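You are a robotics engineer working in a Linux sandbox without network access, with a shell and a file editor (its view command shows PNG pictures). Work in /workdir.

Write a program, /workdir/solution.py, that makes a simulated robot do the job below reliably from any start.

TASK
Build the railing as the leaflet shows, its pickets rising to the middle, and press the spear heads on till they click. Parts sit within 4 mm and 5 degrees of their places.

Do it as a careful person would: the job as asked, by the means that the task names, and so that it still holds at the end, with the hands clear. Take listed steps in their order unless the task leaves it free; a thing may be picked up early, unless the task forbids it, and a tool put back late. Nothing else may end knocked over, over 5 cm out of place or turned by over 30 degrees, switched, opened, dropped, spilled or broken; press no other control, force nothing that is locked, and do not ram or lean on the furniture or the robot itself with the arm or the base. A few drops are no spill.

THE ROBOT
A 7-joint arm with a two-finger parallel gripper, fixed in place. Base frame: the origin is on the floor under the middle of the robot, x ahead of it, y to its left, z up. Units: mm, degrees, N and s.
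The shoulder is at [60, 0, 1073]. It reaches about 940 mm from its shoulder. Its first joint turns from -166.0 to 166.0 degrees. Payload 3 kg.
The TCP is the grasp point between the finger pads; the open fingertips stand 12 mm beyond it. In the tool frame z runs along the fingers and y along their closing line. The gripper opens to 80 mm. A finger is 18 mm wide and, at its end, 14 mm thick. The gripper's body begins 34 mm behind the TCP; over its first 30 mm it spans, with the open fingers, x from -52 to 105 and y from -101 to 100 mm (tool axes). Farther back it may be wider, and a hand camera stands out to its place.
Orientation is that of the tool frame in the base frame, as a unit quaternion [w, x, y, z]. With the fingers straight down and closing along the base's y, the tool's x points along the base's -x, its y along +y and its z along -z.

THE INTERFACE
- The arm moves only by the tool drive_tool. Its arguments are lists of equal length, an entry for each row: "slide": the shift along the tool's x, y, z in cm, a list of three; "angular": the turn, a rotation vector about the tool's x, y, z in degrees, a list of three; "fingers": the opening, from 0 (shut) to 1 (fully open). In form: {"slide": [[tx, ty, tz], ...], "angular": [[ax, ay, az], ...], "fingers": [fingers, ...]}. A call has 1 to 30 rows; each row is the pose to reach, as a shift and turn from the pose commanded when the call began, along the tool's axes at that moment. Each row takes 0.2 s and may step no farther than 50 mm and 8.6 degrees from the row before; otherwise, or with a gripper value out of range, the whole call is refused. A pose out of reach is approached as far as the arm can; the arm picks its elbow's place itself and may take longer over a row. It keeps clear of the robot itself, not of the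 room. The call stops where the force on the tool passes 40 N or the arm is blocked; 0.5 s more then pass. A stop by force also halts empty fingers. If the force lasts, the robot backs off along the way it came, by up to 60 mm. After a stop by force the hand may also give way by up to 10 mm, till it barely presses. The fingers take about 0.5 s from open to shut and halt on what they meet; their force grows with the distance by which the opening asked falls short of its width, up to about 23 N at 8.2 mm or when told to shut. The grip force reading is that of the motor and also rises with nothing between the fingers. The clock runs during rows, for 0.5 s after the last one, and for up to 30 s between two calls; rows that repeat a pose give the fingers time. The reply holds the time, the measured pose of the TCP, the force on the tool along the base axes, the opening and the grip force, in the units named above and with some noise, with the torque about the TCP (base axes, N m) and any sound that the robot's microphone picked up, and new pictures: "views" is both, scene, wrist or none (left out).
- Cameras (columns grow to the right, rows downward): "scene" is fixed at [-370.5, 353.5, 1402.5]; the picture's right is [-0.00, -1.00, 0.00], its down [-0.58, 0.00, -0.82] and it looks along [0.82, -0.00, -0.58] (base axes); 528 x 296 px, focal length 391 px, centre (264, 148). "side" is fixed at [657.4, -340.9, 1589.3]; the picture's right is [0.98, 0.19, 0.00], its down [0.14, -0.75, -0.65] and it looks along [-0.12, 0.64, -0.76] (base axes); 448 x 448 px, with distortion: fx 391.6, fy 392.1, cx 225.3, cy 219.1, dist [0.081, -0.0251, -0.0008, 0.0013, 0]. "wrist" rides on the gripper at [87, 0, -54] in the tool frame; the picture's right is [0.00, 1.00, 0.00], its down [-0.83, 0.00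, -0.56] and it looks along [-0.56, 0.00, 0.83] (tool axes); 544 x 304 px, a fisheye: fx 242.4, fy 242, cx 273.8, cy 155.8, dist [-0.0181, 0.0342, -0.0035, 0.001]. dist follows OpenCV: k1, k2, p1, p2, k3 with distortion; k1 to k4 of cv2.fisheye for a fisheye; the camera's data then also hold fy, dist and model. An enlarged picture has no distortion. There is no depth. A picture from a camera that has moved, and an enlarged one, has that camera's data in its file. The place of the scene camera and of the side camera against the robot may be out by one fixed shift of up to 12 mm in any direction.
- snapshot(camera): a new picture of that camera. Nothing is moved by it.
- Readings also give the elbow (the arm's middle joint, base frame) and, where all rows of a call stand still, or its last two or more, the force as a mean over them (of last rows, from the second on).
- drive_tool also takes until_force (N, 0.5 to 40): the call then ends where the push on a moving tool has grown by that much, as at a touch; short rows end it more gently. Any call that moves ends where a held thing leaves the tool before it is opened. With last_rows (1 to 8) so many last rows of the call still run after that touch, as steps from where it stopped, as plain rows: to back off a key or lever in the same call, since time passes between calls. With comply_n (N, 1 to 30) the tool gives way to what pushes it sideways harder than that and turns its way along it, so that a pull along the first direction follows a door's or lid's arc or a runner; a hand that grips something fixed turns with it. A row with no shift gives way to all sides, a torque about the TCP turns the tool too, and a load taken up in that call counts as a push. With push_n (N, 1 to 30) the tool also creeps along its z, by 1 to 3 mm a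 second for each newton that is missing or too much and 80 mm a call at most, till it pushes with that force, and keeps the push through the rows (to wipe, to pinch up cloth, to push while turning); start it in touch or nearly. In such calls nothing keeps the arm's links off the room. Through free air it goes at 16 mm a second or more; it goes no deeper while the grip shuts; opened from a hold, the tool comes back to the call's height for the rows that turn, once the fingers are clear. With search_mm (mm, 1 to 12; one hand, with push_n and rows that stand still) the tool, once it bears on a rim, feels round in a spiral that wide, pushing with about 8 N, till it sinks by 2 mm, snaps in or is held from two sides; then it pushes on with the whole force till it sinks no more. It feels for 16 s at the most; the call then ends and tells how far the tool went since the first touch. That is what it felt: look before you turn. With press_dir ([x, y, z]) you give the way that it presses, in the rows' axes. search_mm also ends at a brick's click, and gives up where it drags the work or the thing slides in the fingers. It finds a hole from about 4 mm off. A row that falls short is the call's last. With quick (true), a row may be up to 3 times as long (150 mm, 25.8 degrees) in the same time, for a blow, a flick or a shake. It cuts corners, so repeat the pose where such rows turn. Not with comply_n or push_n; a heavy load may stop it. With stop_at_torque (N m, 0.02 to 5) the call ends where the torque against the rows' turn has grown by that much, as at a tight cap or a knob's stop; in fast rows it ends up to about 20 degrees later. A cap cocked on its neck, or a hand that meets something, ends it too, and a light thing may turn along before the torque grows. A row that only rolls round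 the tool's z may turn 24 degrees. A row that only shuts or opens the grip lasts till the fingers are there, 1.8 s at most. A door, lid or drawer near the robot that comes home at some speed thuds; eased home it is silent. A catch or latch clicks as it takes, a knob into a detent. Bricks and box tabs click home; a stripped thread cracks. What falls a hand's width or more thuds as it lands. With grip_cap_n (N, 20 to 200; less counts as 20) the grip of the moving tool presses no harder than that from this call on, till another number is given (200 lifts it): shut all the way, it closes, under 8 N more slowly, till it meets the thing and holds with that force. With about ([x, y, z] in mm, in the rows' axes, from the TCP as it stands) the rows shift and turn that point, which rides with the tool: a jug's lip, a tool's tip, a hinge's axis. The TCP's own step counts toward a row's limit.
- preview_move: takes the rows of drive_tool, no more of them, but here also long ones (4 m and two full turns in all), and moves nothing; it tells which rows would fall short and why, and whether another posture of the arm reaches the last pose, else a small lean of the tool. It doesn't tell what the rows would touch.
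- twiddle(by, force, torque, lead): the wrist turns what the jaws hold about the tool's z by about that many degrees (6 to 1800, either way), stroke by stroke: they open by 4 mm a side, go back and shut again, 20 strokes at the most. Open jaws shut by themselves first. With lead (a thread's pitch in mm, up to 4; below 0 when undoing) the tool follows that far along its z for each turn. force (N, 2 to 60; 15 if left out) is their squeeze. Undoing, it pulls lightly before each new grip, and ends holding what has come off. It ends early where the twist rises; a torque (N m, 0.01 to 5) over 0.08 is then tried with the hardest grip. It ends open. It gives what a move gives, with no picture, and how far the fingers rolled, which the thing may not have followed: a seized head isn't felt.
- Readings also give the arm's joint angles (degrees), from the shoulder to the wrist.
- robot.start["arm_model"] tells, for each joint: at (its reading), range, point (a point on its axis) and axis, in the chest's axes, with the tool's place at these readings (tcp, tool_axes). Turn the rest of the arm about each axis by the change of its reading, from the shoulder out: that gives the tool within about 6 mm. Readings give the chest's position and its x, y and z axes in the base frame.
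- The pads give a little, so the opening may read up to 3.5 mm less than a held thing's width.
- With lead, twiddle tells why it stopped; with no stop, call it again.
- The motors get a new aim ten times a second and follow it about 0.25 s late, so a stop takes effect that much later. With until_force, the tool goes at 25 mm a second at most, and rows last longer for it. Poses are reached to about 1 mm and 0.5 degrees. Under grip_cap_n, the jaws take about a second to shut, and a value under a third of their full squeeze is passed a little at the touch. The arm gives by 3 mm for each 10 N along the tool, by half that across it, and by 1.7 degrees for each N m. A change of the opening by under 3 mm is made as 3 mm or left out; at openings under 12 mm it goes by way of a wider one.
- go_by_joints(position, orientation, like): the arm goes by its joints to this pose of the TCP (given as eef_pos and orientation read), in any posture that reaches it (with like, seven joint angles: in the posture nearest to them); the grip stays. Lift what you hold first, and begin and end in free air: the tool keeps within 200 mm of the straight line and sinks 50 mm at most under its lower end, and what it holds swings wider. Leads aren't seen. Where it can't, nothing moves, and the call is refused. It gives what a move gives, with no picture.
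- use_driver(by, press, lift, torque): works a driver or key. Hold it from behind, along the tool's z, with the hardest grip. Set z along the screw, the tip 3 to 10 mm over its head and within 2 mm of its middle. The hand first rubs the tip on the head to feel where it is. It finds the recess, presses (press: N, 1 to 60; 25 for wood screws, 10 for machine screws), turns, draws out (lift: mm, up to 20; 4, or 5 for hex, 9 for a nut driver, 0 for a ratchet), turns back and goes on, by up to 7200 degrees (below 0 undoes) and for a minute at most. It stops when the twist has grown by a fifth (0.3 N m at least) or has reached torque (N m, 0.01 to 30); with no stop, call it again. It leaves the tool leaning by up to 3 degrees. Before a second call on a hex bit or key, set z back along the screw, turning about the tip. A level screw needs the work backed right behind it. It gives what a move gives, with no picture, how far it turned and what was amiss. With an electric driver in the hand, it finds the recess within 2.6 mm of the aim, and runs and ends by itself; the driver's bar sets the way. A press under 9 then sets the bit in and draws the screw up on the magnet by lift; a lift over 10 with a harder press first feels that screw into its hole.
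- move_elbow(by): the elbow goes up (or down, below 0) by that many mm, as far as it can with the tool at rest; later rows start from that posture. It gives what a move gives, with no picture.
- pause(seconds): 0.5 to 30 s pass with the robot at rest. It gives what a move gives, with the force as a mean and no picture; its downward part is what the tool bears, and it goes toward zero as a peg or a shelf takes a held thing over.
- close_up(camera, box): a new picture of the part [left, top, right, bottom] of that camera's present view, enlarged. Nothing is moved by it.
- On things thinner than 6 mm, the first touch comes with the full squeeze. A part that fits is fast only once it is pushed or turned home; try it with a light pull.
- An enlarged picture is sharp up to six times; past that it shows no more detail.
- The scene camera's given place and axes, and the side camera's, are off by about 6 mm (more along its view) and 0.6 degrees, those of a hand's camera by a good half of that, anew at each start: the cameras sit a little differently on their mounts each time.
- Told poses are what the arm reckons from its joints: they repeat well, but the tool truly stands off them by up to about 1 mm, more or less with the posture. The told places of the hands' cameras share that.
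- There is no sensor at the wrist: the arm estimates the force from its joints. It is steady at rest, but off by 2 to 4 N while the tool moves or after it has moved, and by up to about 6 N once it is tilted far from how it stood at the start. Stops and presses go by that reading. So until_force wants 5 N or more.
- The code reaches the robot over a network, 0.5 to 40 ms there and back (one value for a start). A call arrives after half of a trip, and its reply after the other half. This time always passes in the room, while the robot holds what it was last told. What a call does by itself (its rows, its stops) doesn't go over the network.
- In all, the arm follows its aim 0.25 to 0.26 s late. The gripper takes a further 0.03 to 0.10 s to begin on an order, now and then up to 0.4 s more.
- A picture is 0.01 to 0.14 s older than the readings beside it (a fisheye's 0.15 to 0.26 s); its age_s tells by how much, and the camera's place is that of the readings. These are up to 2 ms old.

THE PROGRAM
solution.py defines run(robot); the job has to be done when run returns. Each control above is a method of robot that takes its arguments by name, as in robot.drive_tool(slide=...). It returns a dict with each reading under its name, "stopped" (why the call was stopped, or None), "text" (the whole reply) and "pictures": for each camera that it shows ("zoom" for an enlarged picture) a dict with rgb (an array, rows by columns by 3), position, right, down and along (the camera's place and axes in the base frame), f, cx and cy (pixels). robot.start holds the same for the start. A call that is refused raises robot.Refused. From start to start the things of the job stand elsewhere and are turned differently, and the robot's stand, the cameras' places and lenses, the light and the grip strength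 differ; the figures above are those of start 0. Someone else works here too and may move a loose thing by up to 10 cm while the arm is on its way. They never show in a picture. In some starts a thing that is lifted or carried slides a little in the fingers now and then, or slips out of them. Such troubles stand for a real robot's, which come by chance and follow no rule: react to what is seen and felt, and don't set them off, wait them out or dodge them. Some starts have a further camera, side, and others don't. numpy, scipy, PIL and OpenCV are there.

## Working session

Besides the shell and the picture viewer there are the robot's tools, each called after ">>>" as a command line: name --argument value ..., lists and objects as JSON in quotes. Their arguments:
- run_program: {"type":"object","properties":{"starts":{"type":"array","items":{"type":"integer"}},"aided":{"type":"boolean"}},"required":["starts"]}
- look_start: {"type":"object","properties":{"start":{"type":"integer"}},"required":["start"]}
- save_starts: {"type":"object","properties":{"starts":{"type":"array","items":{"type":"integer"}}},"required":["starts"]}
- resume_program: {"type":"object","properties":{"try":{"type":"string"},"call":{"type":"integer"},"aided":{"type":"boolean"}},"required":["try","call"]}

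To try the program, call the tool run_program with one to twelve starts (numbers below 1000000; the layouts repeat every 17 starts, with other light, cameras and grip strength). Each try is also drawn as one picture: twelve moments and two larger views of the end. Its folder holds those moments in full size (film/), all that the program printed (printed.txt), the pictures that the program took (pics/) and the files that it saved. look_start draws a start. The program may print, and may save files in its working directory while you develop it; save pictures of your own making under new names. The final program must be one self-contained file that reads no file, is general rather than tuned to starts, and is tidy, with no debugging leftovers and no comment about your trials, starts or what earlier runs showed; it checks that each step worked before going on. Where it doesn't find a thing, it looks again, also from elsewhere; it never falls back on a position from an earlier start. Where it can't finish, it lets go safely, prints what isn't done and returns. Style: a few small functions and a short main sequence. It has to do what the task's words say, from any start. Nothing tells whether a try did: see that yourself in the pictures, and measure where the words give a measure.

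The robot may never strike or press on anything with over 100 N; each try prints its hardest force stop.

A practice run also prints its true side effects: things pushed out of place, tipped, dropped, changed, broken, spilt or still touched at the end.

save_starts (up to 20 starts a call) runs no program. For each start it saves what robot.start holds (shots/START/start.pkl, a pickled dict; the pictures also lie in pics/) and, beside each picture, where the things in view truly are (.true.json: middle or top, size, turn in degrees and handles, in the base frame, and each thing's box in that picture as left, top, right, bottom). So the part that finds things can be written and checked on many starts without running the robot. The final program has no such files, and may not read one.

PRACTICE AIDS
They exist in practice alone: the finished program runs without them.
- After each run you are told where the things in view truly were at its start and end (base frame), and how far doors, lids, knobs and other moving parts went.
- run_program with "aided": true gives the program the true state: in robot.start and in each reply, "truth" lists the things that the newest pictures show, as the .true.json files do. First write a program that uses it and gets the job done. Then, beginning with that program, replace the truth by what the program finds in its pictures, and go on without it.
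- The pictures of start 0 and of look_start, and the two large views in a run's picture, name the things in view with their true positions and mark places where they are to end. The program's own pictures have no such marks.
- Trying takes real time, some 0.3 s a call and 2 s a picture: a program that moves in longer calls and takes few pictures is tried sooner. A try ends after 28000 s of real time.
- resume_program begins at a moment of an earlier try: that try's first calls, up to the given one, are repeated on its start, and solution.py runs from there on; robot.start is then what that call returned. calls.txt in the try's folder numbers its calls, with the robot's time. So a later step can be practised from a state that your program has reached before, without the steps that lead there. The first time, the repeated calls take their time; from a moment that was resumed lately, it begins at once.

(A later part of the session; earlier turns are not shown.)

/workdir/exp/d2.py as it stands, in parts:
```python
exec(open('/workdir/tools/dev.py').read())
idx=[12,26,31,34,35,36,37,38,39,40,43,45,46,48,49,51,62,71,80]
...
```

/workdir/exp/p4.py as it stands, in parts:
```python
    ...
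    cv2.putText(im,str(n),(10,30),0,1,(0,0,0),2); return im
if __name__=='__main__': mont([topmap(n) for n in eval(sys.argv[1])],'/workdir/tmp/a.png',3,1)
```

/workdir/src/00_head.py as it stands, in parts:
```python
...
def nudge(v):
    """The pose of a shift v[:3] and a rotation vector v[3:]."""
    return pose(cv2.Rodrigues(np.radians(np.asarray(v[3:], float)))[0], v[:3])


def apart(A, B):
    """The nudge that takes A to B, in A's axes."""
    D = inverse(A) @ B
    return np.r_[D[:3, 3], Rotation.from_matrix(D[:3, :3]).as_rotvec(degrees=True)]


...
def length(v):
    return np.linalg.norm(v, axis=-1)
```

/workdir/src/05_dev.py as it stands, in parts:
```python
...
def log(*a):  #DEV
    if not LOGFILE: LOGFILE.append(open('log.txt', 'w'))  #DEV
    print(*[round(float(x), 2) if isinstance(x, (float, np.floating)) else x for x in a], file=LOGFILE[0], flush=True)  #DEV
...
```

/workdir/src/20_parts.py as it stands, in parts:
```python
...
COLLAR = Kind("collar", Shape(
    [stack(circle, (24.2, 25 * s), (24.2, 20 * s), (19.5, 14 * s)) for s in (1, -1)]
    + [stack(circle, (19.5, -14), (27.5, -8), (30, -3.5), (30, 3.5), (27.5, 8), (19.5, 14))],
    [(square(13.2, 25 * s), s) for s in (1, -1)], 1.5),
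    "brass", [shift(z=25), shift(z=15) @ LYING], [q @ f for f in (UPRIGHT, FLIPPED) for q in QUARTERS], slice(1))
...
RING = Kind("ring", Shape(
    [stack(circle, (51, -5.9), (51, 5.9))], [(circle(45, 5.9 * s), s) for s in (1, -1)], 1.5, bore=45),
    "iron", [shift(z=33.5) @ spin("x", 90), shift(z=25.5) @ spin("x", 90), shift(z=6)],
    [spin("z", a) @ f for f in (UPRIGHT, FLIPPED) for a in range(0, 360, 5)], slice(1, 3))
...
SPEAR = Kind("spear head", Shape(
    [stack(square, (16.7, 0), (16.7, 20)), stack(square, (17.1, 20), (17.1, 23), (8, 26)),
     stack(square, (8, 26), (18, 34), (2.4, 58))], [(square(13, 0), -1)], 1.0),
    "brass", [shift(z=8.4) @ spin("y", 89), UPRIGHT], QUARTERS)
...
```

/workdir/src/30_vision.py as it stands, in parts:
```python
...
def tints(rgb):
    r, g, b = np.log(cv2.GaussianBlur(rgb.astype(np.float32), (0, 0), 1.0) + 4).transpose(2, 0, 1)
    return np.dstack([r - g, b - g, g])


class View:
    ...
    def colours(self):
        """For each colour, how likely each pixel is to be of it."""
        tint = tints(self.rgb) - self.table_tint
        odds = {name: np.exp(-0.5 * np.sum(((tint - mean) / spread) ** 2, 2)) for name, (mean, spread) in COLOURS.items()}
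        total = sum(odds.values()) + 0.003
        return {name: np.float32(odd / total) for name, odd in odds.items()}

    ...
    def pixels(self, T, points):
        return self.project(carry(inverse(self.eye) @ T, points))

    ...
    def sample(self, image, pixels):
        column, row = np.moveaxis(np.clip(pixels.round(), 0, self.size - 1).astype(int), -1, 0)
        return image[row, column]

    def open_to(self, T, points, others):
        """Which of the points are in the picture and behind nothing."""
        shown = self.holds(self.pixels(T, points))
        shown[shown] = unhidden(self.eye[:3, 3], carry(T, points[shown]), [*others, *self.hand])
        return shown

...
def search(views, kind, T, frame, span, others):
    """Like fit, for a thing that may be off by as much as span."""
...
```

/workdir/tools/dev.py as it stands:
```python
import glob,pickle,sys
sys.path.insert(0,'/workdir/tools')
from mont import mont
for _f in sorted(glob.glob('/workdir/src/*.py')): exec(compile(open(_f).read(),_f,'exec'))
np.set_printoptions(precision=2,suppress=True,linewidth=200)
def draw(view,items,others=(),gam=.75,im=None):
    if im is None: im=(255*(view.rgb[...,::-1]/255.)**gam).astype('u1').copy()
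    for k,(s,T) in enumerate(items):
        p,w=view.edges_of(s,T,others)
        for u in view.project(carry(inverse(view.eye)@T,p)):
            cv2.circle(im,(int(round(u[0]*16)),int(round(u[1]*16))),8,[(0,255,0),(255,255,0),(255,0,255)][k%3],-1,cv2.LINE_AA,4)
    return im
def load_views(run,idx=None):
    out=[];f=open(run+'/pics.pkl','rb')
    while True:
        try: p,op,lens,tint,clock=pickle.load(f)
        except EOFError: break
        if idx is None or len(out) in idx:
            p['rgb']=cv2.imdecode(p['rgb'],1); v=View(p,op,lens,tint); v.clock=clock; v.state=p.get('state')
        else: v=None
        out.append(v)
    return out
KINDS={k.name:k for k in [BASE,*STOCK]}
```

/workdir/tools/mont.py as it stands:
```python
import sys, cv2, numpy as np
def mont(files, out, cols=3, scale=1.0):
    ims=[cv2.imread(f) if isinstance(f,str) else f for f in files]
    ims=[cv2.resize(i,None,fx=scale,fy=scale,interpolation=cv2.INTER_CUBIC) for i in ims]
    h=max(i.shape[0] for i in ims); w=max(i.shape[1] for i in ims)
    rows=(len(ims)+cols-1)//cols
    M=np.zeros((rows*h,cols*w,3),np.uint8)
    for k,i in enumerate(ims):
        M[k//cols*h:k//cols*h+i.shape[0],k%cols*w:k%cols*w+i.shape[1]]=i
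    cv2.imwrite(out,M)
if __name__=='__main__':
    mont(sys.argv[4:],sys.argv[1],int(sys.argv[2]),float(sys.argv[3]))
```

```bash
cd /workdir; for s in 51 59 60 61; do echo == $s; grep -E "TROUBLE|REFUSED|^end" runs/016_start$s/log.txt; done; ls runs/016_start59/film; grep -v "   pic" runs/016_start51/log.txt | awk '/transfer spear/{f=1} f' | grep -E "transfer|held|lower|sits|TROUBLE|locate|snap" | cut -c1-150 | head -90
```

```text
== 51
TROUBLE a spear head does not go into its place
TROUBLE a spear head does not go into its place
TROUBLE a spear head does not go into its place
TROUBLE a spear head does not go into its place
end 1221.7 237.39
== 59
REFUSED [  87.8   55.1   -7.1   45.7  -24.5   49.7 -128.9] [ 46.05  10.02   0.63 118.07  48.44  58.58  66.66]
end 908.9 210.95
== 60
end 841.9 200.43
== 61
TROUBLE the fingers missed a collar
TROUBLE the fingers missed a collar
end 1028.4 256.14
00_0s.png
01_26s.png
02_92s.png
03_118s.png
04_149s.png
05_216s.png
06_270s.png
07_375s.png
08_472s.png
09_594s.png
10_818s.png
11_909s.png
transfer spear head grip 11 0.09 0.15 tops 65 65 goal [-128.    0.  163.]
  locate spear head 0.94 [-0.18  0.26  0.59  0.1  -0.01 -0.  ] 
  held spear head 0.75 [-0.61 -0.03  1.5   0.   -0.76 -0.02] 
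  held spear head 0.8 [-0.56 -0.01 -0.19  0.01  0.72 -0.  ] 
  lower spear head low 0.0 rise 19
   mv 412 649.6 [549.5 282.9 912.4] err [-6.63 -0.86  0.53  0.   -0.35 -0.35] F [0.3, -1.0, 16.1] gap 16.2 44.6 q [   2   51   10   88   56  110 -142]
  sits spear head 0.97 [-0.25  0.25 -0.18 -0.86 -0.08  0.2 ] 
transfer spear head grip 3 0.34 0.8 tops 65 66.23 goal [-64.   0. 183.]
  locate spear head 0.93 [-0.08  0.13  0.07  0.43  0.01 -0.01] TRUE [-55.4  71.7  -1.2] tilt 89
  held spear head 0.82 [ 0.51 -0.05  0.39 -0.    0.47  0.02] 
  held spear head 0.93 [-0.3   0.01  0.02  0.01  0.53  0.01] 
  lower spear head low 0.0 rise 19
   mv 436 689.8 [506.  335.7 932. ] err [-4.76  0.07 -6.09 -0.14 -0.3  -0.19] F [-2.1, -0.1, 20.1] gap 16.5 43.8 q [  23   46   24   74  -18  113 -179
  sits spear head 0.83 [ 0.37  0.5  -0.5  -1.28 -0.17  0.15] 
transfer spear head grip 10 0.11 0.14 tops 65 65 goal [128.   0. 163.]
  locate spear head 0.94 [-0.17 -0.08 -0.32 -0.21  0.01  0.  ] TRUE [ 1.4  0.3 -1.3] tilt 89
  held spear head 0.89 [-0.68 -0.04  1.29  0.01 -0.19 -0.06] TRUE [-0.1  0.8 -0.6] tilt 0
  held spear head 0.91 [-0.12  0.02  0.11 -0.   -0.03 -0.03] TRUE [ 0.6  1.6 -0.6] tilt 1
  lower spear head low 0.0 rise 19
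   mv 462 730.9 [355.1 460.5 912.1] err [ 7.66 -1.16 -0.33  0.14  0.14  0.33] F [-1.1, -1.3, 18.6] gap 16.2 44.5 q [ 81  44  -2  99 -63 107 -33]  hear
  sits spear head 0.97 [ 1.16 -0.74 -0.1  -0.64  0.28  0.05] TRUE [ 0.4  1.4 -0. ] tilt 1
transfer spear head grip 5 0.36 0.79 tops 65 65 goal [  0.   0. 203.]
  locate spear head 0.89 [-0.14 -0.95  0.63 -0.34  0.    0.01] 
  held spear head 0.78 [ 0.08  0.02  0.68  0.01 -0.62 -0.01] 
  held spear head 0.74 [-0.22  0.04  0.06 -0.01  0.17  0.02] 
  lower spear head low 0.0 rise 19
   mv 489 772.0 [457.6 376.5 952.1] err [-6.19 -0.29 -4.4   0.11 -0.15 -0.3 ] F [-0.4, 0.8, 16.7] gap 16.5 44.1 q [  32   54   21   61  -13  129 -175]
  sits spear head 0.81 [ 1.18 -0.48 -0.22  0.07 -0.07  0.08] 
transfer spear head grip 5 0.42 0.76 tops 65 102.18 goal [ 64.   0. 183.]
  locate spear head 0.9 [-0.11 -0.17  0.68 -0.03  0.01  0.  ] 
  held spear head 0.1 [-2.76 -0.12 -5.72  0.02 -3.61 -0.  ] 
  held spear head 0.07 [ 1.49  0.01  0.53 -0.01 -0.01  0.  ] TRUE [ 48.  -43.2  52.3] tilt 1
  lower spear head low 0.0 rise 19
  held spear head 0.06 [ 0.65 -0.03  1.04 -0.01  0.06  0.01] TRUE [ 48.4 -43.   51.7] tilt 1
  lower spear head low 0.0 rise 19
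  held spear head 0.07 [-0.06 -0.15  1.32 -0.01 -0.06  0.03] TRUE [ 48.6 -41.9  51.2] tilt 1
  lower spear head low 0.0 rise 19
  held spear head 0.06 [-0.31 -0.2   1.48 -0.01  0.26  0.04] TRUE [ 48.3 -43.1  51.1] tilt 0
  lower spear head low 0.0 rise 19
  held spear head 0.07 [-0.64 -0.31  1.82 -0.01  0.44  0.04] TRUE [ 50.1 -43.2  51.6] tilt 0
  lower spear head low 0.0 rise 19
  held spear head 0.05 [ 0.19 -0.05  1.32 -0.02  0.58  0.02] TRUE [ 48.4 -43.5  51.4] tilt 0
  lower spear head low 0.0 rise 19
  held spear head 0.05 [ 0.46  0.02  1.17 -0.01  0.75  0.  ] TRUE [ 48.5 -42.9  52.4] tilt 0
  lower spear head low 0.0 rise 19
  held spear head 0.1 [ 0.15 -0.03 -7.02 -0.02 -3.65  0.02] TRUE [ 42.6 -49.3  46.2] tilt 0
  lower spear head low 0.0 rise 19
TROUBLE a spear head does not go into its place
  held spear head 0.11 [-1.71  0.22 -3.47 -0.02  2.01 -0.01] 
  held spear head 0.07 [-0.68 -0.2   1.82 -0.02 -0.78  0.05] TRUE [ 48.5 -41.7  51.1] tilt 0
  lower spear head low 0.0 rise 19
  held spear head 0.09 [-0.36 -0.1  -6.57 -0.02 -3.56  0.03] TRUE [ 42.9 -47.8  45.9] tilt 0
  lower spear head low 0.0 rise 19
  held spear head 0.12 [ 0.71 -0.03 -6.69 -0.02 -4.87  0.02] TRUE [ 41.6 -49.   46.2] tilt 0
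  lower spear head low 0.0 rise 19
  held spear head 0.11 [ 0.99 -0.02 -6.87 -0.02 -4.92  0.03] TRUE [ 40.7 -48.6  46.7] tilt 0
  lower spear head low 0.0 rise 19
  held spear head 0.1 [ 0.59 -0.07 -6.58 -0.02 -4.88  0.03] TRUE [ 42.3 -48.8  46.5] tilt 1
  lower spear head low 0.0 rise 19
  held spear head 0.11 [ 1.41  0.04 -7.11 -0.02 -4.84  0.02] TRUE [ 41.9 -50.   47.1] tilt 1
  lower spear head low 0.0 rise 19
  held spear head 0.12 [ 0.95  0.02 -6.72 -0.03 -4.84  0.03] TRUE [ 40.7 -49.7  46.7] tilt 1
  lower spear head low 0.0 rise 19
  held spear head 0.12 [-0.38  0.01 -5.73 -0.01 -3.87  0.02] TRUE [ 41.3 -48.7  46. ] tilt 1
  lower spear head low 0.0 rise 19
TROUBLE a spear head does not go into its place
  held spear head 0.1 [-2.74 -0.16 -4.82  0.01 -2.65  0.  ] 
  held spear head 0.06 [ 0.85  0.13  0.71  0.01  0.1  -0.02] TRUE [ 46.1 -44.7  52.1] tilt 1
  lower spear head low 0.0 rise 19
  held spear head 0.05 [ 0.54 -0.07  1.   -0.01  0.76  0.02] TRUE [ 46.8 -44.9  51.7] tilt 1
  lower spear head low 0.0 rise 19
  held spear head 0.06 [ 0.66 -0.17  0.7  -0.02 -0.62  0.04] TRUE [ 46.2 -44.3  51.7] tilt 1
  lower spear head low 0.0 rise 19
  held spear head 0.12 [-1.04 -0.12 -6.38 -0.01 -3.    0.03] TRUE [ 42.9 -48.9  46. ] tilt 1
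  lower spear head low 0.0 rise 19
  held spear head 0.12 [-0.96 -0.14 -6.49 -0.02 -2.96  0.03] TRUE [ 41.7 -49.   46.8] tilt 1
  lower spear head low 0.0 rise 19
  held spear head 0.05 [ 0.05 -0.13  1.24 -0.02 -0.03  0.03] TRUE [ 46.3 -43.9  51.5] tilt 1
  lower spear head low 0.0 rise 19
  held spear head 0.06 [ 0.53 -0.19  0.95 -0.02  0.41  0.05] TRUE [ 45.8 -44.7  52.2] tilt 1
  lower spear head low 0.0 rise 19
  held spear head 0.11 [-1.17 -0.13 -6.38 -0.02 -2.63  0.03] TRUE [ 42.7 -49.3  45.7] tilt 1
  lower spear head low 0.0 rise 19
TROUBLE a spear head does not go into its place
  held spear head 0.1 [-3.39 -0.05 -5.54  0.    0.67 -0.  ] 
  held spear head 0.05 [ 2.2   0.16  0.31  0.   -0.38 -0.03] TRUE [ 46.2 -46.1  52.9] tilt 1
  lower spear head low 0.0 rise 19
  held spear head 0.06 [ 1.53 -0.04  0.7  -0.02  0.46  0.03] TRUE [ 46.4 -45.1  52.7] tilt 1
  lower spear head low 0.0 rise 19
  held spear head 0.06 [ 0.76 -0.11  1.17 -0.02 -0.43  0.04] TRUE [ 46.8 -44.7  51.9] tilt 1
```

View /workdir/runs/016_start59/film.png

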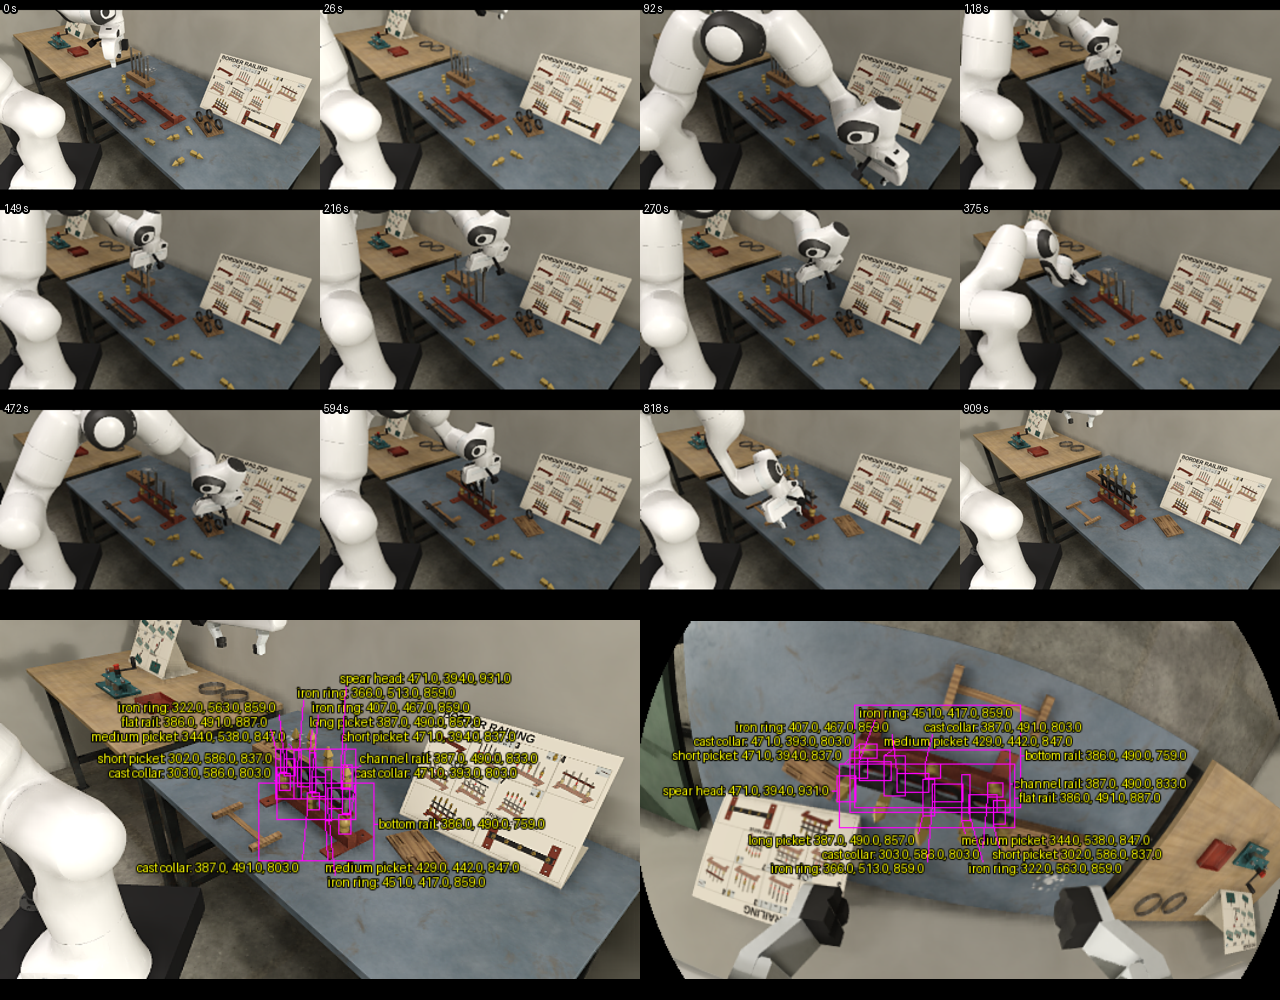

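```bash
cd /workdir; export OMP_NUM_THREADS=1 OPENBLAS_NUM_THREADS=1; grep -n "transfer spear" runs/016_start51/log.txt | tail -1; awk '/transfer spear head grip 5 0.42/{f=1} f' runs/016_start51/log.txt | head -24 | cut -c1-210; echo; grep -B12 "fingers missed" runs/016_start61/log.txt | cut -c1-210
```

```text
612:transfer spear head grip 5 0.42 0.76 tops 65 102.18 goal [ 64.   0. 183.]
transfer spear head grip 5 0.42 0.76 tops 65 102.18 goal [ 64.   0. 183.]
   mv 495 780.8 [ 457.7  376.1 1077.7] err [-0.2  -0.1  -0.36 -0.03  0.09  0.04] F [-1.1, 0.6, -1.0] gap 80.1 0.1 q [  34   51   22   47  -13  145 -176] 
   mv 496 785.0 [ 483.9  380.  1041. ] err [ 0.29 -0.18 -0.4  -0.05 -0.25 -0.03] F [0.1, 0.2, -0.8] gap 80.1 0.1 q [ 27  18  11  98  13  85 -30] 
   mv 497 789.1 [ 519.1  170.8 1029.7] err [-0.32  0.94  0.24  0.39 -0.15 -0.14] F [-0.3, -0.2, 0.2] gap 80.1 0.0 q [ 16 -14   4 148  38  26 116] 
   mv 498 791.3 [518.7 170.6 820.4] err [-0.33  0.75 -0.57  0.17  0.01 -0.09] F [-1.0, -1.2, 0.9] gap 80.1 0.1 q [ 25  19   0 138 102  13  54] 
   pic 95 f 1016.7
  locate spear head 0.9 [-0.11 -0.17  0.68 -0.03  0.01  0.  ] 
   mv 501 794.1 [517.7 170.8 820.5] err [ 0.07 -0.07 -0.07 -0.41 -0.05 -0.33] F [-1.0, -0.7, 0.2] gap 28.0 0.0 q [ 25  19   0 138 104  12  52]  mean force: [-1.07, -0.66, 0.15]
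   mv 502 797.2 [517.8 171.2 756.1] err [ 0.31 -0.24  0.27 -0.41 -0.05 -0.33] F [-0.7, -1.4, 0.0] gap 28.0 0.1 q [ 27  29  -3 132 119  16  36] 
   mv 503 798.5 [517.7 171.2 756.1] err [ 0.26 -0.32  0.24 -0.41 -0.05 -0.33] F [-0.7, -1.4, 0.0] gap 16.5 44.2 q [ 27  29  -3 132 119  16  36]  mean force: [-0.72, -1.5, -0.03]
   mv 504 799.6 [517.6 170.9 776.1] err [-0.   -0.21  0.1  -0.41 -0.05 -0.33] F [-0.6, -1.4, -0.1] gap 16.5 44.2 q [ 26  26  -2 134 115  14  40] 
   mv 505 800.9 [517.9 170.9 819.5] err [-0.24  0.03  0.9  -0.41 -0.05 -0.33] F [-0.4, -1.0, -0.2] gap 16.0 43.8 q [ 25  19   0 138 104  12  52] 
   mv 506 804.1 [ 517.5  169.2 1030.6] err [-0.46  0.7  -0.54 -0.25  0.35 -0.07] F [-0.9, -0.8, -0.8] gap 16.0 43.8 q [ 14 -15   6 149  39  25 115] 
   mv 507 808.1 [ 468.5  389.5 1025.8] err [ 0.23 -0.43  0.05 -0.27 -0.17  0.21] F [-0.5, 0.4, -0.4] gap 16.0 44.0 q [ 24  17  14 103  17  81 -27] 
   mv 508 812.2 [ 410.8  418.2 1035.9] err [-0.34  0.86  0.28  0.53 -0.15  0.29] F [-0.2, 0.6, 0.5] gap 16.0 43.9 q [  38   49   20   56   -5  137 -169] 
   pic 96 f 313.3
  held spear head 0.1 [-2.76 -0.12 -5.72  0.02 -3.61 -0.  ] 
  base 0.0 [ 0.  0.  0.  0.  0. -0.]
   mv 511 815.1 [410.7 419.5 963.4] err [ 0.29 -0.25  0.18 -0.13 -0.08 -0.04] F [-1.2, 0.6, -0.1] gap 16.0 43.9 q [  38   52   18   62   -6  128 -171] 
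   pic 97 f 406.5
  held spear head 0.07 [ 1.49  0.01  0.53 -0.01 -0.01  0.  ] TRUE [ 48.  -43.2  52.3] tilt 1
  base 0.0 [ 0.  0.  0.  0.  0. -0.]
  lower spear head low 0.0 rise 19
   mv 514 817.5 [410.9 419.5 958.2] err [-0.12  0.01 -0.13  0.29 -0.06  0.18] F [-0.4, 0.4, 0.2] gap 16.0 43.9 q [  38   52   18   62   -6  127 -170] 

  base 0.87 [-0.21 -0.07  0.22 -0.    0.   -0.  ]
  sits collar 0.79 [ 0.11 -0.5   0.74 -0.09  0.02  0.03] TRUE [ 1.  -1.1  0.4] tilt 0
transfer collar grip 29 0.19 1.23 tops 65 189.0 goal [128.   0.  63.]
   mv 205 319.2 [645.5 331.9 915.8] err [ 0.16 -0.65  0.24 -0.05  0.24 -0.17] F [0.7, 2.2, 0.7] gap 80.0 0.1 q [  29   31    1   98   -1   51 -115] 
   mv 206 320.1 [645.  331.4 855.7] err [0.03 0.05 0.34 0.06 0.21 0.08] F [0.7, 2.9, -0.6] gap 80.0 0.1 q [  28   37    1   98   -1   45 -115] 
   pic 41 f 1166.8
  locate collar 0.81 [-0.78 -0.3   0.06 -0.   -0.02  0.99] TRUE [ 1.  -1.3 -0.3] tilt 0
   mv 209 323.0 [645.3 331.  856. ] err [ 0.61 -0.06 -0.3   0.25 -0.34 -0.16] F [-0.3, 2.1, -1.6] gap 35.2 0.1 q [  28   37    2   98   -1   45 -116]  mean force: [-0.16, 2.35, -1.2]
   mv 210 326.2 [644.8 331.6 791.8] err [-0.14 -0.28 -0.58  0.25 -0.34 -0.16] F [0.8, 1.2, -0.1] gap 35.2 0.0 q [  29   44    1   97    0   39 -117] 
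   mv 211 327.5 [644.8 331.4 791.7] err [-0.03 -0.12 -0.48  0.14 -0.31 -0.16] F [0.8, 1.7, 0.3] gap 20.8 28.1 q [  29   44    1   97    0   39 -117]  mean force: [0.66, 1.54, 0.31]
   mv 212 328.9 [644.8 331.3 791.7] err [ 0.03 -0.03 -0.48  0.14 -0.31 -0.16] F [0.8, 2.1, 0.3] gap 34.8 0.0 q [  29   44    1   97    0   39 -117]  mean force: [0.79, 2.02, 0.2]
   mv 213 330.4 [644.8 331.5 855.6] err [-0.08 -0.2   0.1   0.14 -0.31 -0.16] F [-0.4, 1.2, -0.6] gap 34.8 0.1 q [  28   37    1   98   -1   45 -117] 
TROUBLE the fingers missed a collar
--
   mv 247 390.1 [645.6 331.2 856.3] err [ 0.16  0.02  0.14  0.1  -0.06  0.04] F [0.5, 4.3, -2.1] gap 80.0 0.0 q [  29   37    0   98    0   45 -123] 
   pic 52 f 1143.6
  locate collar 0.83 [-0.12 -0.14  0.02  0.   -0.01  4.93] TRUE [ 1.4 -1.4 -0.3] tilt 0
transfer collar grip 28 0.19 1.23 tops 65 189.0 goal [128.   0.  63.]
   mv 250 394.1 [645.5 331.3 856.3] err [ 0.29 -0.15  0.22  0.09 -0.08 -0.01] F [-0.3, 1.9, 0.1] gap 80.0 0.0 q [  29   37    0   98    0   45 -113] 
   pic 53 f 1168.1
  locate collar 0.82 [-0.01  0.05  0.01 -0.   -0.01 -1.09] TRUE [ 1.3 -1.3 -0.3] tilt 0
   mv 253 396.8 [645.3 331.3 856.2] err [-0.01 -0.08  0.1   0.08 -0.09  0.24] F [0.8, 1.5, 0.0] gap 34.4 0.1 q [  29   37    0   98    0   45 -112]  mean force: [0.85, 1.53, -0.08]
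   mv 254 400.0 [644.7 331.3 791.5] err [-0.48  0.3  -0.06  0.08 -0.09  0.24] F [1.3, 2.9, -0.3] gap 34.4 0.0 q [  29   44    1   97   -1   39 -111] 
   mv 255 401.3 [644.8 331.4 791.7] err [-0.46  0.16 -0.26  0.08 -0.09  0.24] F [1.3, 2.9, 0.0] gap 20.8 28.0 q [  29   44    1   97   -1   39 -111]  mean force: [1.35, 2.9, -0.12]
   mv 256 402.7 [644.8 331.4 791.7] err [-0.46  0.16 -0.26  0.08 -0.09  0.24] F [1.3, 2.7, -0.2] gap 34.8 0.0 q [  29   44    1   97   -1   39 -111]  mean force: [1.27, 2.78, -0.21]
   mv 257 404.2 [644.3 331.3 856.4] err [-0.79  0.55 -0.1   0.08 -0.09  0.24] F [1.0, 3.6, -0.8] gap 34.8 0.0 q [  28   36    1   99   -1   45 -111] 
TROUBLE the fingers missed a collar
```

```bash
cd /workdir; export OMP_NUM_THREADS=1 OPENBLAS_NUM_THREADS=1; cat > tools/gaps.py <<'E'
import sys,re
for d in sys.argv[1:]:
    print(d); cur=None; seq=[]; out=[]
    for l in open(d+'/log.txt'):
        if l.startswith('transfer'):
            if seq: out.append((cur,seq))
            cur=' '.join(l.split()[1:2]+[l.split('grip')[1].split()[0]]); seq=[]
        m=re.search(r'gap ([\d.]+) ([\d.]+)',l)
        if m and cur and float(m[2])>5 and (not seq or abs(seq[-1][0]-float(m[1]))>0.25): seq.append((float(m[1]),float(m[2])))
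    if seq: out.append((cur,seq))
    print(' | '.join(f"{c}: "+' '.join(f'{g}' for g,f in s[:5])+f' ({s[0][1]:.0f})' for c,s in out))
E
python tools/gaps.py runs/016_start*
cat > tools/show.py <<'E'
exec(open('/workdir/tools/dev.py').read())
run=sys.argv[1]; idx=[int(a) for a in sys.argv[2].split(',')]; size=int(sys.argv[3]) if len(sys.argv)>3 else 500
vs=load_views(run,idx); ims=[]
for i in idx:
    v=vs[i]; th=[(KINDS[n].shape,(v.tool@inverse(v.state['hold']) if h else T)) for n,T,h,p in v.state['things']]
    im=draw(v,th if len(sys.argv)<5 else [],th,gam=.8); im=cv2.resize(im,(size,size),interpolation=cv2.INTER_AREA); cv2.putText(im,str(i),(5,20),0,.7,(0,255,255),2); ims.append(im)
mont(ims,'/workdir/tmp/a.png',min(len(ims),1500//size))
E
rm -f tmp/a.png; python tools/show.py runs/016_start51 95,96,97
```

```text
runs/016_start51
short 0: 9.8 (45) | medium 0: 9.8 (44) | short 3: 9.8 (44) | long 0: 9.8 (45) | medium 0: 9.8 (44) | collar 27: 22.4 (44) | collar 21: 30.0 (45) | collar 25: 21.3 21.0 (44) | channel 0: 23.8 (44) | ring 0: 11.2 11.5 (44) | ring 0: 11.5 11.2 (44) | ring 0: 11.5 (44) | ring 0: 11.2 (44) | flat 2: 23.8 (44) | spear 11: 16.2 (44) | spear 3: 16.5 (43) | spear 10: 16.2 (44) | spear 5: 16.5 (44) | spear 5: 16.5 16.0 15.7 16.0 15.7 (44)
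runs/016_start59
spear 30: 57.2 (40) | short 3: 9.9 (40) | medium 1: 9.9 (40) | long 7: 9.9 (40) | medium 3: 9.9 (41) | short 5: 9.9 (40) | collar 26: 21.8 (40) | collar 27: 22.6 (40) | collar 20: 29.4 (40) | channel 2: 23.9 (40) | ring 0: 11.4 (40) | ring 0: 11.4 (40) | ring 0: 11.4 (40) | ring 0: 11.4 (40) | flat 0: 23.9 (40) | spear 10: 16.4 (40) | spear 10: 16.4 (40) | spear 10: 16.4 (40) | spear 5: 16.4 (40) | spear 5: 16.4 (40)
runs/016_start60
short 0: 9.9 (21) | medium 0: 9.9 (21) | long 5: 9.9 (22) | medium 1: 9.9 (21) | short 3: 9.9 (21) | collar 24: 22.5 (21) | collar 29: 21.8 (21) | collar 27: 22.7 (22) | channel 0: 23.9 (21) | ring 0: 11.8 (21) | ring 0: 11.6 (21) | ring 0: 11.5 (21) | ring 0: 11.5 (21) | flat 2: 23.9 (21) | spear 10: 16.5 (21) | spear 10: 16.5 (21) | spear 10: 16.7 (21) | spear 5: 16.7 (21) | spear 8: 16.7 (21)
runs/016_start61
spear 31: 57.6 (28) | short 0: 9.6 (28) | short 2: 9.6 (28) | medium 1: 10.0 (28) | medium 1: 10.0 9.6 10.0 9.6 (28) | long 3: 10.0 (28) | collar 27: 22.4 (28) | collar 29: 20.8 (28) | collar 28: 20.8 (28) | collar 29: 21.6 (28) | collar 26: 22.0 (27) | channel 0: 24.0 (28) | ring 0: 11.6 (28) | ring 0: 11.6 (28) | ring 0: 11.2 11.6 11.2 11.6 (28) | ring 0: 11.6 (28) | flat 0: 24.0 (28) | spear 11: 16.4 (28) | spear 10: 16.4 (28) | spear 3: 16.8 (28) | spear 3: 16.8 (28) | spear 32: 57.6 (28) | spear 3: 16.8 (28)
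```

View /workdir/tmp/a.png

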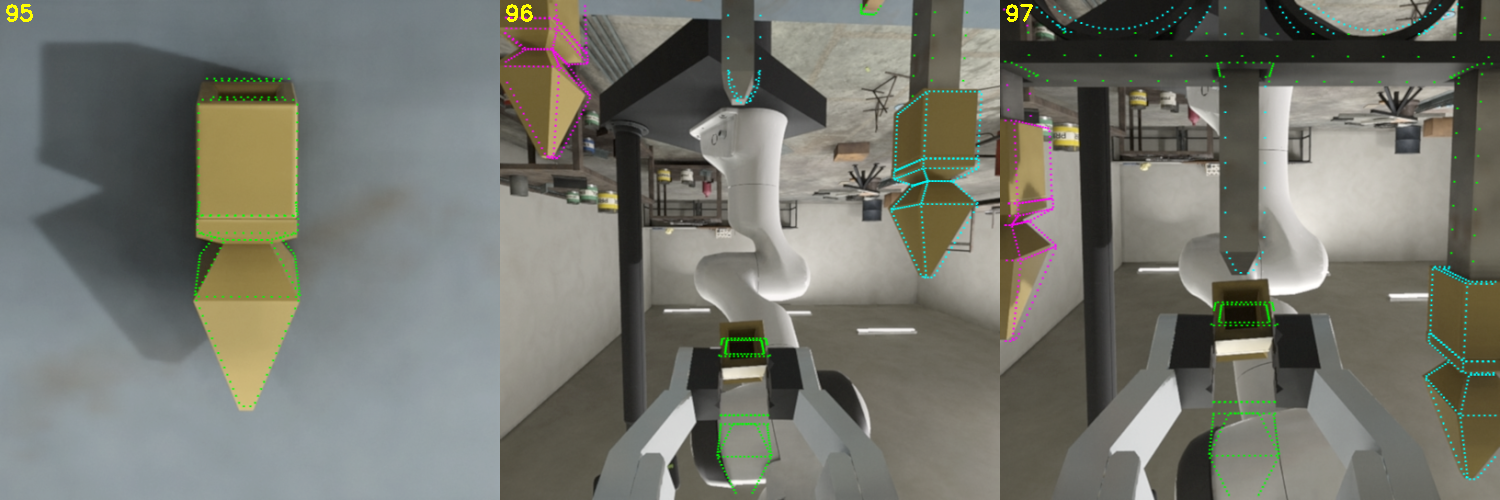

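```bash
cd /workdir; export OMP_NUM_THREADS=1 OPENBLAS_NUM_THREADS=1; cat > exp/h1.py <<'E'
exec(open('/workdir/tools/dev.py').read())
import time
rng=np.random.default_rng(1)
def held_pose(view,kind,T,others):
    swing=0.1 if kind is RING else 1
    found=search([view],kind,T,view.tool,np.array([14,.3,14,.2,6*swing,.2]),others)
    if found[1]<0.6 and kind is not RING:
        found=max(found,search([view],kind,T,view.tool,np.array([14,.3,14,.2,100 if kind in (SPEAR,COLLAR) else 40,.2]),others),key=lambda e:e[1])
    return found
run=sys.argv[1]
idx=[];last=None
for l in open(run+'/log.txt'):
    if l.startswith('   pic'): last=int(l.split()[1])
    if l.startswith('  held'): idx.append(last)
idx=idx[1:42:2]
vs=load_views(run,idx)
for i in idx:
    v=vs[i]; others=[(KINDS[n].shape,T) for n,T,h,p in v.state['things'] if not h]; kind=[KINDS[n] for n,T,h,p in v.state['things'] if h][0]
    T0=v.tool@inverse(v.state['hold']); t=time.time(); R,s=held_pose(v,kind,T0,others); line=f'{i} {kind.name[:6]} {s:.2f} {apart(v.tool,R@inverse(T0)@v.tool)[[0,2,4]].round(1)} t{time.time()-t:.1f}'
    for big in (0,0,1):
        d=np.array([rng.uniform(-8,8),0,rng.uniform(-11,11),0,(kind is not RING)*rng.uniform(-1,1)*(4 if not big else 70 if kind in (SPEAR,COLLAR) else 25),0])
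        t=time.time(); U,s=held_pose(v,kind,v.tool@nudge(d)@inverse(v.tool)@R,others); e=apart(R,U)
        line+=f' | {s:.2f} {length(e[:3]):.1f} {length(e[3:]):.1f} t{time.time()-t:.1f}'
    print(line,flush=True)
E
python exp/h1.py runs/016_start51 > tmp/h51.txt & python exp/h1.py runs/016_start60 > tmp/h60.txt; wait; cat tmp/h51.txt tmp/h60.txt
```

```text
13 short  0.94 [ 0.6 -0.3 -0.1] t0.4 | 0.90 6.3 2.2 t0.2 | 0.89 1.7 1.2 t0.2 | 0.91 0.9 0.6 t0.2
17 medium 0.89 [ 0.7 -0.4 -0.2] t0.4 | 0.92 0.6 0.4 t0.2 | 0.89 0.0 0.0 t0.2 | 0.89 0.3 0.2 t0.2
21 short  0.92 [ 0.7 -0.3 -0.2] t0.3 | 0.92 6.6 1.7 t0.2 | 0.91 6.7 2.5 t0.2 | 0.91 6.7 2.9 t0.2
25 long p 0.91 [ 1.5 -0.6 -0.4] t0.4 | 0.90 0.1 0.1 t0.2 | 0.90 0.4 0.2 t0.2 | 0.61 48.1 16.1 t0.2
29 medium 0.93 [ 0.6 -0.2  0.7] t0.4 | 0.94 2.4 1.0 t0.2 | 0.86 5.6 3.4 t0.2 | 0.81 28.9 11.7 t0.2
34 collar 0.80 [-0.1  0.   0. ] t0.4 | 0.80 0.0 0.0 t0.2 | 0.80 0.0 0.0 t0.2 | 0.80 0.0 0.0 t1.2
38 collar 0.93 [ 0. -0.  0.] t0.3 | 0.93 0.0 0.0 t0.2 | 0.93 0.0 0.0 t0.2 | 0.93 3.6 8.7 t1.0
43 collar 0.68 [ 0.  -0.  -0.1] t0.4 | 0.68 0.0 0.0 t0.2 | 0.68 0.1 0.0 t0.2 | 0.68 0.1 0.0 t0.2
48 channe 0.62 [ 0. -0.  0.] t0.5 | 0.62 0.0 0.0 t0.3 | 0.62 0.0 0.0 t0.3 | 0.53 2.1 0.4 t1.0
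54 ring 0.86 [-0.2  0.1  0. ] t0.2 | 0.86 0.1 0.0 t0.0 | 0.86 0.1 0.0 t0.1 | 0.86 0.0 0.0 t0.0
58 ring 0.97 [-0.4 -1.3  0. ] t0.2 | 0.97 0.0 0.0 t0.0 | 0.97 0.0 0.0 t0.0 | 0.96 0.1 0.0 t0.0
63 ring 0.81 [-4.3  0.9  0. ] t0.2 | 0.79 0.1 0.1 t0.0 | 0.79 0.1 0.0 t0.1 | 0.79 0.1 0.1 t0.0
65 ring 0.79 [ 0.1 -0.   0. ] t0.2 | 0.77 6.4 0.0 t0.1 | 0.80 0.1 0.0 t0.0 | 0.78 6.5 0.0 t0.0
70 ring 0.98 [ 0.1 -0.1 -0. ] t0.2 | 0.98 0.1 0.0 t0.0 | 0.98 0.0 0.0 t0.1 | 0.98 0.0 0.0 t0.0
75 flat r 0.79 [ 1.  -0.9  0.3] t0.3 | 0.67 0.7 0.9 t0.1 | 0.79 0.0 0.0 t0.1 | 0.79 0.0 0.0 t0.6
80 spear  0.75 [ 0.6 -1.5  0.8] t0.3 | 0.68 2.9 0.5 t0.1 | 0.76 0.3 0.1 t0.1 | 0.69 5.9 1.1 t0.7
84 spear  0.82 [-0.5 -0.4 -0.5] t0.3 | 0.82 0.2 0.2 t0.1 | 0.82 0.2 0.3 t0.1 | 0.83 0.0 0.0 t0.6
88 spear  0.89 [ 0.7 -1.3  0.2] t0.3 | 0.90 0.0 0.1 t0.2 | 0.90 0.1 0.1 t0.2 | 0.90 0.1 0.1 t0.7
92 spear  0.78 [-0.1 -0.7  0.6] t0.3 | 0.78 0.1 0.1 t0.2 | 0.80 0.2 0.2 t0.1 | 0.78 0.1 0.1 t0.8
96 spear  0.29 [-9.6 11.5 58. ] t0.9 | 0.31 3.6 0.8 t0.8 | 0.29 15.9 3.8 t0.8 | 0.32 7.6 7.8 t0.8
98 spear  0.35 [-12.1  14.2  54.4] t0.7 | 0.36 2.6 0.1 t0.8 | 0.32 3.2 0.9 t0.7 | 0.35 0.5 11.8 t0.9
13 short  0.90 [-0.2  0.1  0.2] t0.3 | 0.88 5.8 2.0 t0.1 | 0.87 5.5 2.8 t0.1 | 0.90 1.3 0.8 t0.1
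17 medium 0.93 [ 1.5 -0.7 -0.4] t0.4 | 0.88 5.6 1.6 t0.2 | 0.92 0.2 0.1 t0.2 | 0.93 0.5 0.3 t0.2
21 long p 0.97 [ 0.2 -0.1 -0. ] t0.4 | 0.96 0.1 0.1 t0.2 | 0.92 7.6 2.2 t0.2 | 0.89 7.4 1.6 t0.2
25 medium 0.92 [ 0.2 -0.1  0. ] t0.4 | 0.93 0.2 0.2 t0.2 | 0.87 6.6 2.8 t0.2 | 0.80 6.4 4.1 t0.8
29 short  0.91 [ 0.6 -0.5 -0.1] t0.3 | 0.89 8.5 2.5 t0.2 | 0.79 8.7 5.8 t0.2 | 0.88 8.1 2.3 t0.7
34 collar 0.71 [ 0.1 -0.  -0.1] t0.4 | 0.71 0.1 0.0 t0.2 | 0.71 0.0 0.0 t0.2 | 0.71 0.1 0.1 t1.2
38 collar 0.77 [ 0.1 -0.1  0. ] t0.4 | 0.77 0.0 0.0 t0.2 | 0.77 0.0 0.0 t0.2 | 0.77 0.0 0.0 t1.1
44 collar 0.75 [-0.1  0.   0.1] t0.3 | 0.75 0.2 0.1 t0.2 | 0.75 0.1 0.1 t0.2 | 0.75 0.1 0.1 t0.2
49 channe 0.55 [ 2.7 -0.4 -0.4] t1.5 | 0.53 11.5 0.9 t1.2 | 0.56 2.8 0.2 t0.9 | 0.60 11.5 0.1 t0.9
54 ring 0.89 [ 0.1 -0.  -0. ] t0.2 | 0.89 0.3 0.0 t0.0 | 0.89 0.0 0.0 t0.0 | 0.89 0.1 0.0 t0.0
58 ring 0.90 [ 0.2 -0.2 -0. ] t0.2 | 0.90 0.1 0.0 t0.1 | 0.90 0.1 0.0 t0.0 | 0.90 0.0 0.0 t0.0
62 ring 0.80 [-0.7  1.2  0. ] t0.2 | 0.79 1.2 0.1 t0.0 | 0.78 1.1 0.1 t0.0 | 0.80 0.1 0.1 t0.1
66 ring 0.84 [ 0.1 -0.1 -0. ] t0.2 | 0.67 5.5 0.0 t0.1 | 0.69 5.5 0.0 t0.1 | 0.68 5.6 0.0 t0.1
72 flat r 0.68 [-1.1  0.4  0.1] t0.3 | 0.68 0.0 0.0 t0.2 | 0.67 1.1 0.1 t0.2 | 0.68 0.0 0.0 t0.2
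77 spear  0.89 [ 0.2 -0.1  0.1] t0.4 | 0.89 0.0 0.1 t0.2 | 0.89 0.0 0.0 t0.2 | 0.88 0.1 0.1 t0.8
81 spear  0.85 [-0.  -0.  -0.1] t0.3 | 0.85 0.0 0.0 t0.1 | 0.85 0.0 0.0 t0.2 | 0.85 0.1 0.1 t0.8
85 spear  0.82 [ 0.  -0.1 -0. ] t0.3 | 0.83 0.0 0.0 t0.2 | 0.83 0.0 0.0 t0.2 | 0.83 0.0 0.0 t1.0
89 spear  0.78 [ 0.2 -0.2  0.5] t0.5 | 0.80 0.4 0.4 t0.2 | 0.79 0.1 0.2 t0.2 | 0.78 0.1 0.1 t1.0
93 spear  0.87 [ 0.1 -0.1  0.1] t0.4 | 0.87 0.0 0.0 t0.2 | 0.87 0.0 0.0 t0.2 | 0.87 0.0 0.0 t0.7
```

```bash
cd /workdir; export OMP_NUM_THREADS=1 OPENBLAS_NUM_THREADS=1; cat > exp/h2.py <<'E'
exec(open('/workdir/tools/dev.py').read())
idx=[96,97,98]
vs=load_views('runs/016_start51',idx); ims=[]
for i in idx:
    v=vs[i]; others=[(KINDS[n].shape,T) for n,T,h,p in v.state['things'] if not h]; kind=SPEAR
    T0=v.tool@inverse(v.state['hold'])
    T,s=search([v],kind,T0,v.tool,np.array([14,.3,14,.2,100,.2]),others)
    core=kind.shape.core[:200]; c=v.sample(v.colours['brass'],v.pixels(T,core[v.open_to(T,core,others)]))
    print(s,apart(v.tool,T@inverse(T0)@v.tool),c.mean(),len(c),(inverse(T)@v.tool)[:3,3], np.median(v.sample(tints(v.rgb)-v.table_tint,v.pixels(T,core[v.open_to(T,core,others)])),0))
    im=draw(v,[(kind.shape,T)],others,gam=.7); c=v.pixels(v.tool,np.zeros(3)).astype(int); r=int(v.f*.3)
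    ims.append(cv2.resize(im[max(0,c[1]-r):c[1]+r,c[0]-r:c[0]+r],(500,500),interpolation=cv2.INTER_CUBIC))
mont(ims,'tmp/a.png',3)
E
rm -f tmp/a.png; python exp/h2.py
```

```text
0.29315677 [-9.63 -0.07 11.52  0.03 57.99  0.01] 0.33541635 200 [ -0.07 -13.74  -2.91] [ 0.25 -0.53 -1.16]
0.31084946 [-12.02  -0.24  14.2    0.03  53.99   0.02] 0.35289386 200 [ -0.23 -16.18  -5.75] [ 0.24 -0.56 -1.23]
0.3459403 [-12.09  -0.25  14.22   0.04  54.37   0.02] 0.34295475 200 [ -0.24 -16.05  -5.88] [ 0.24 -0.55 -1.25]
```

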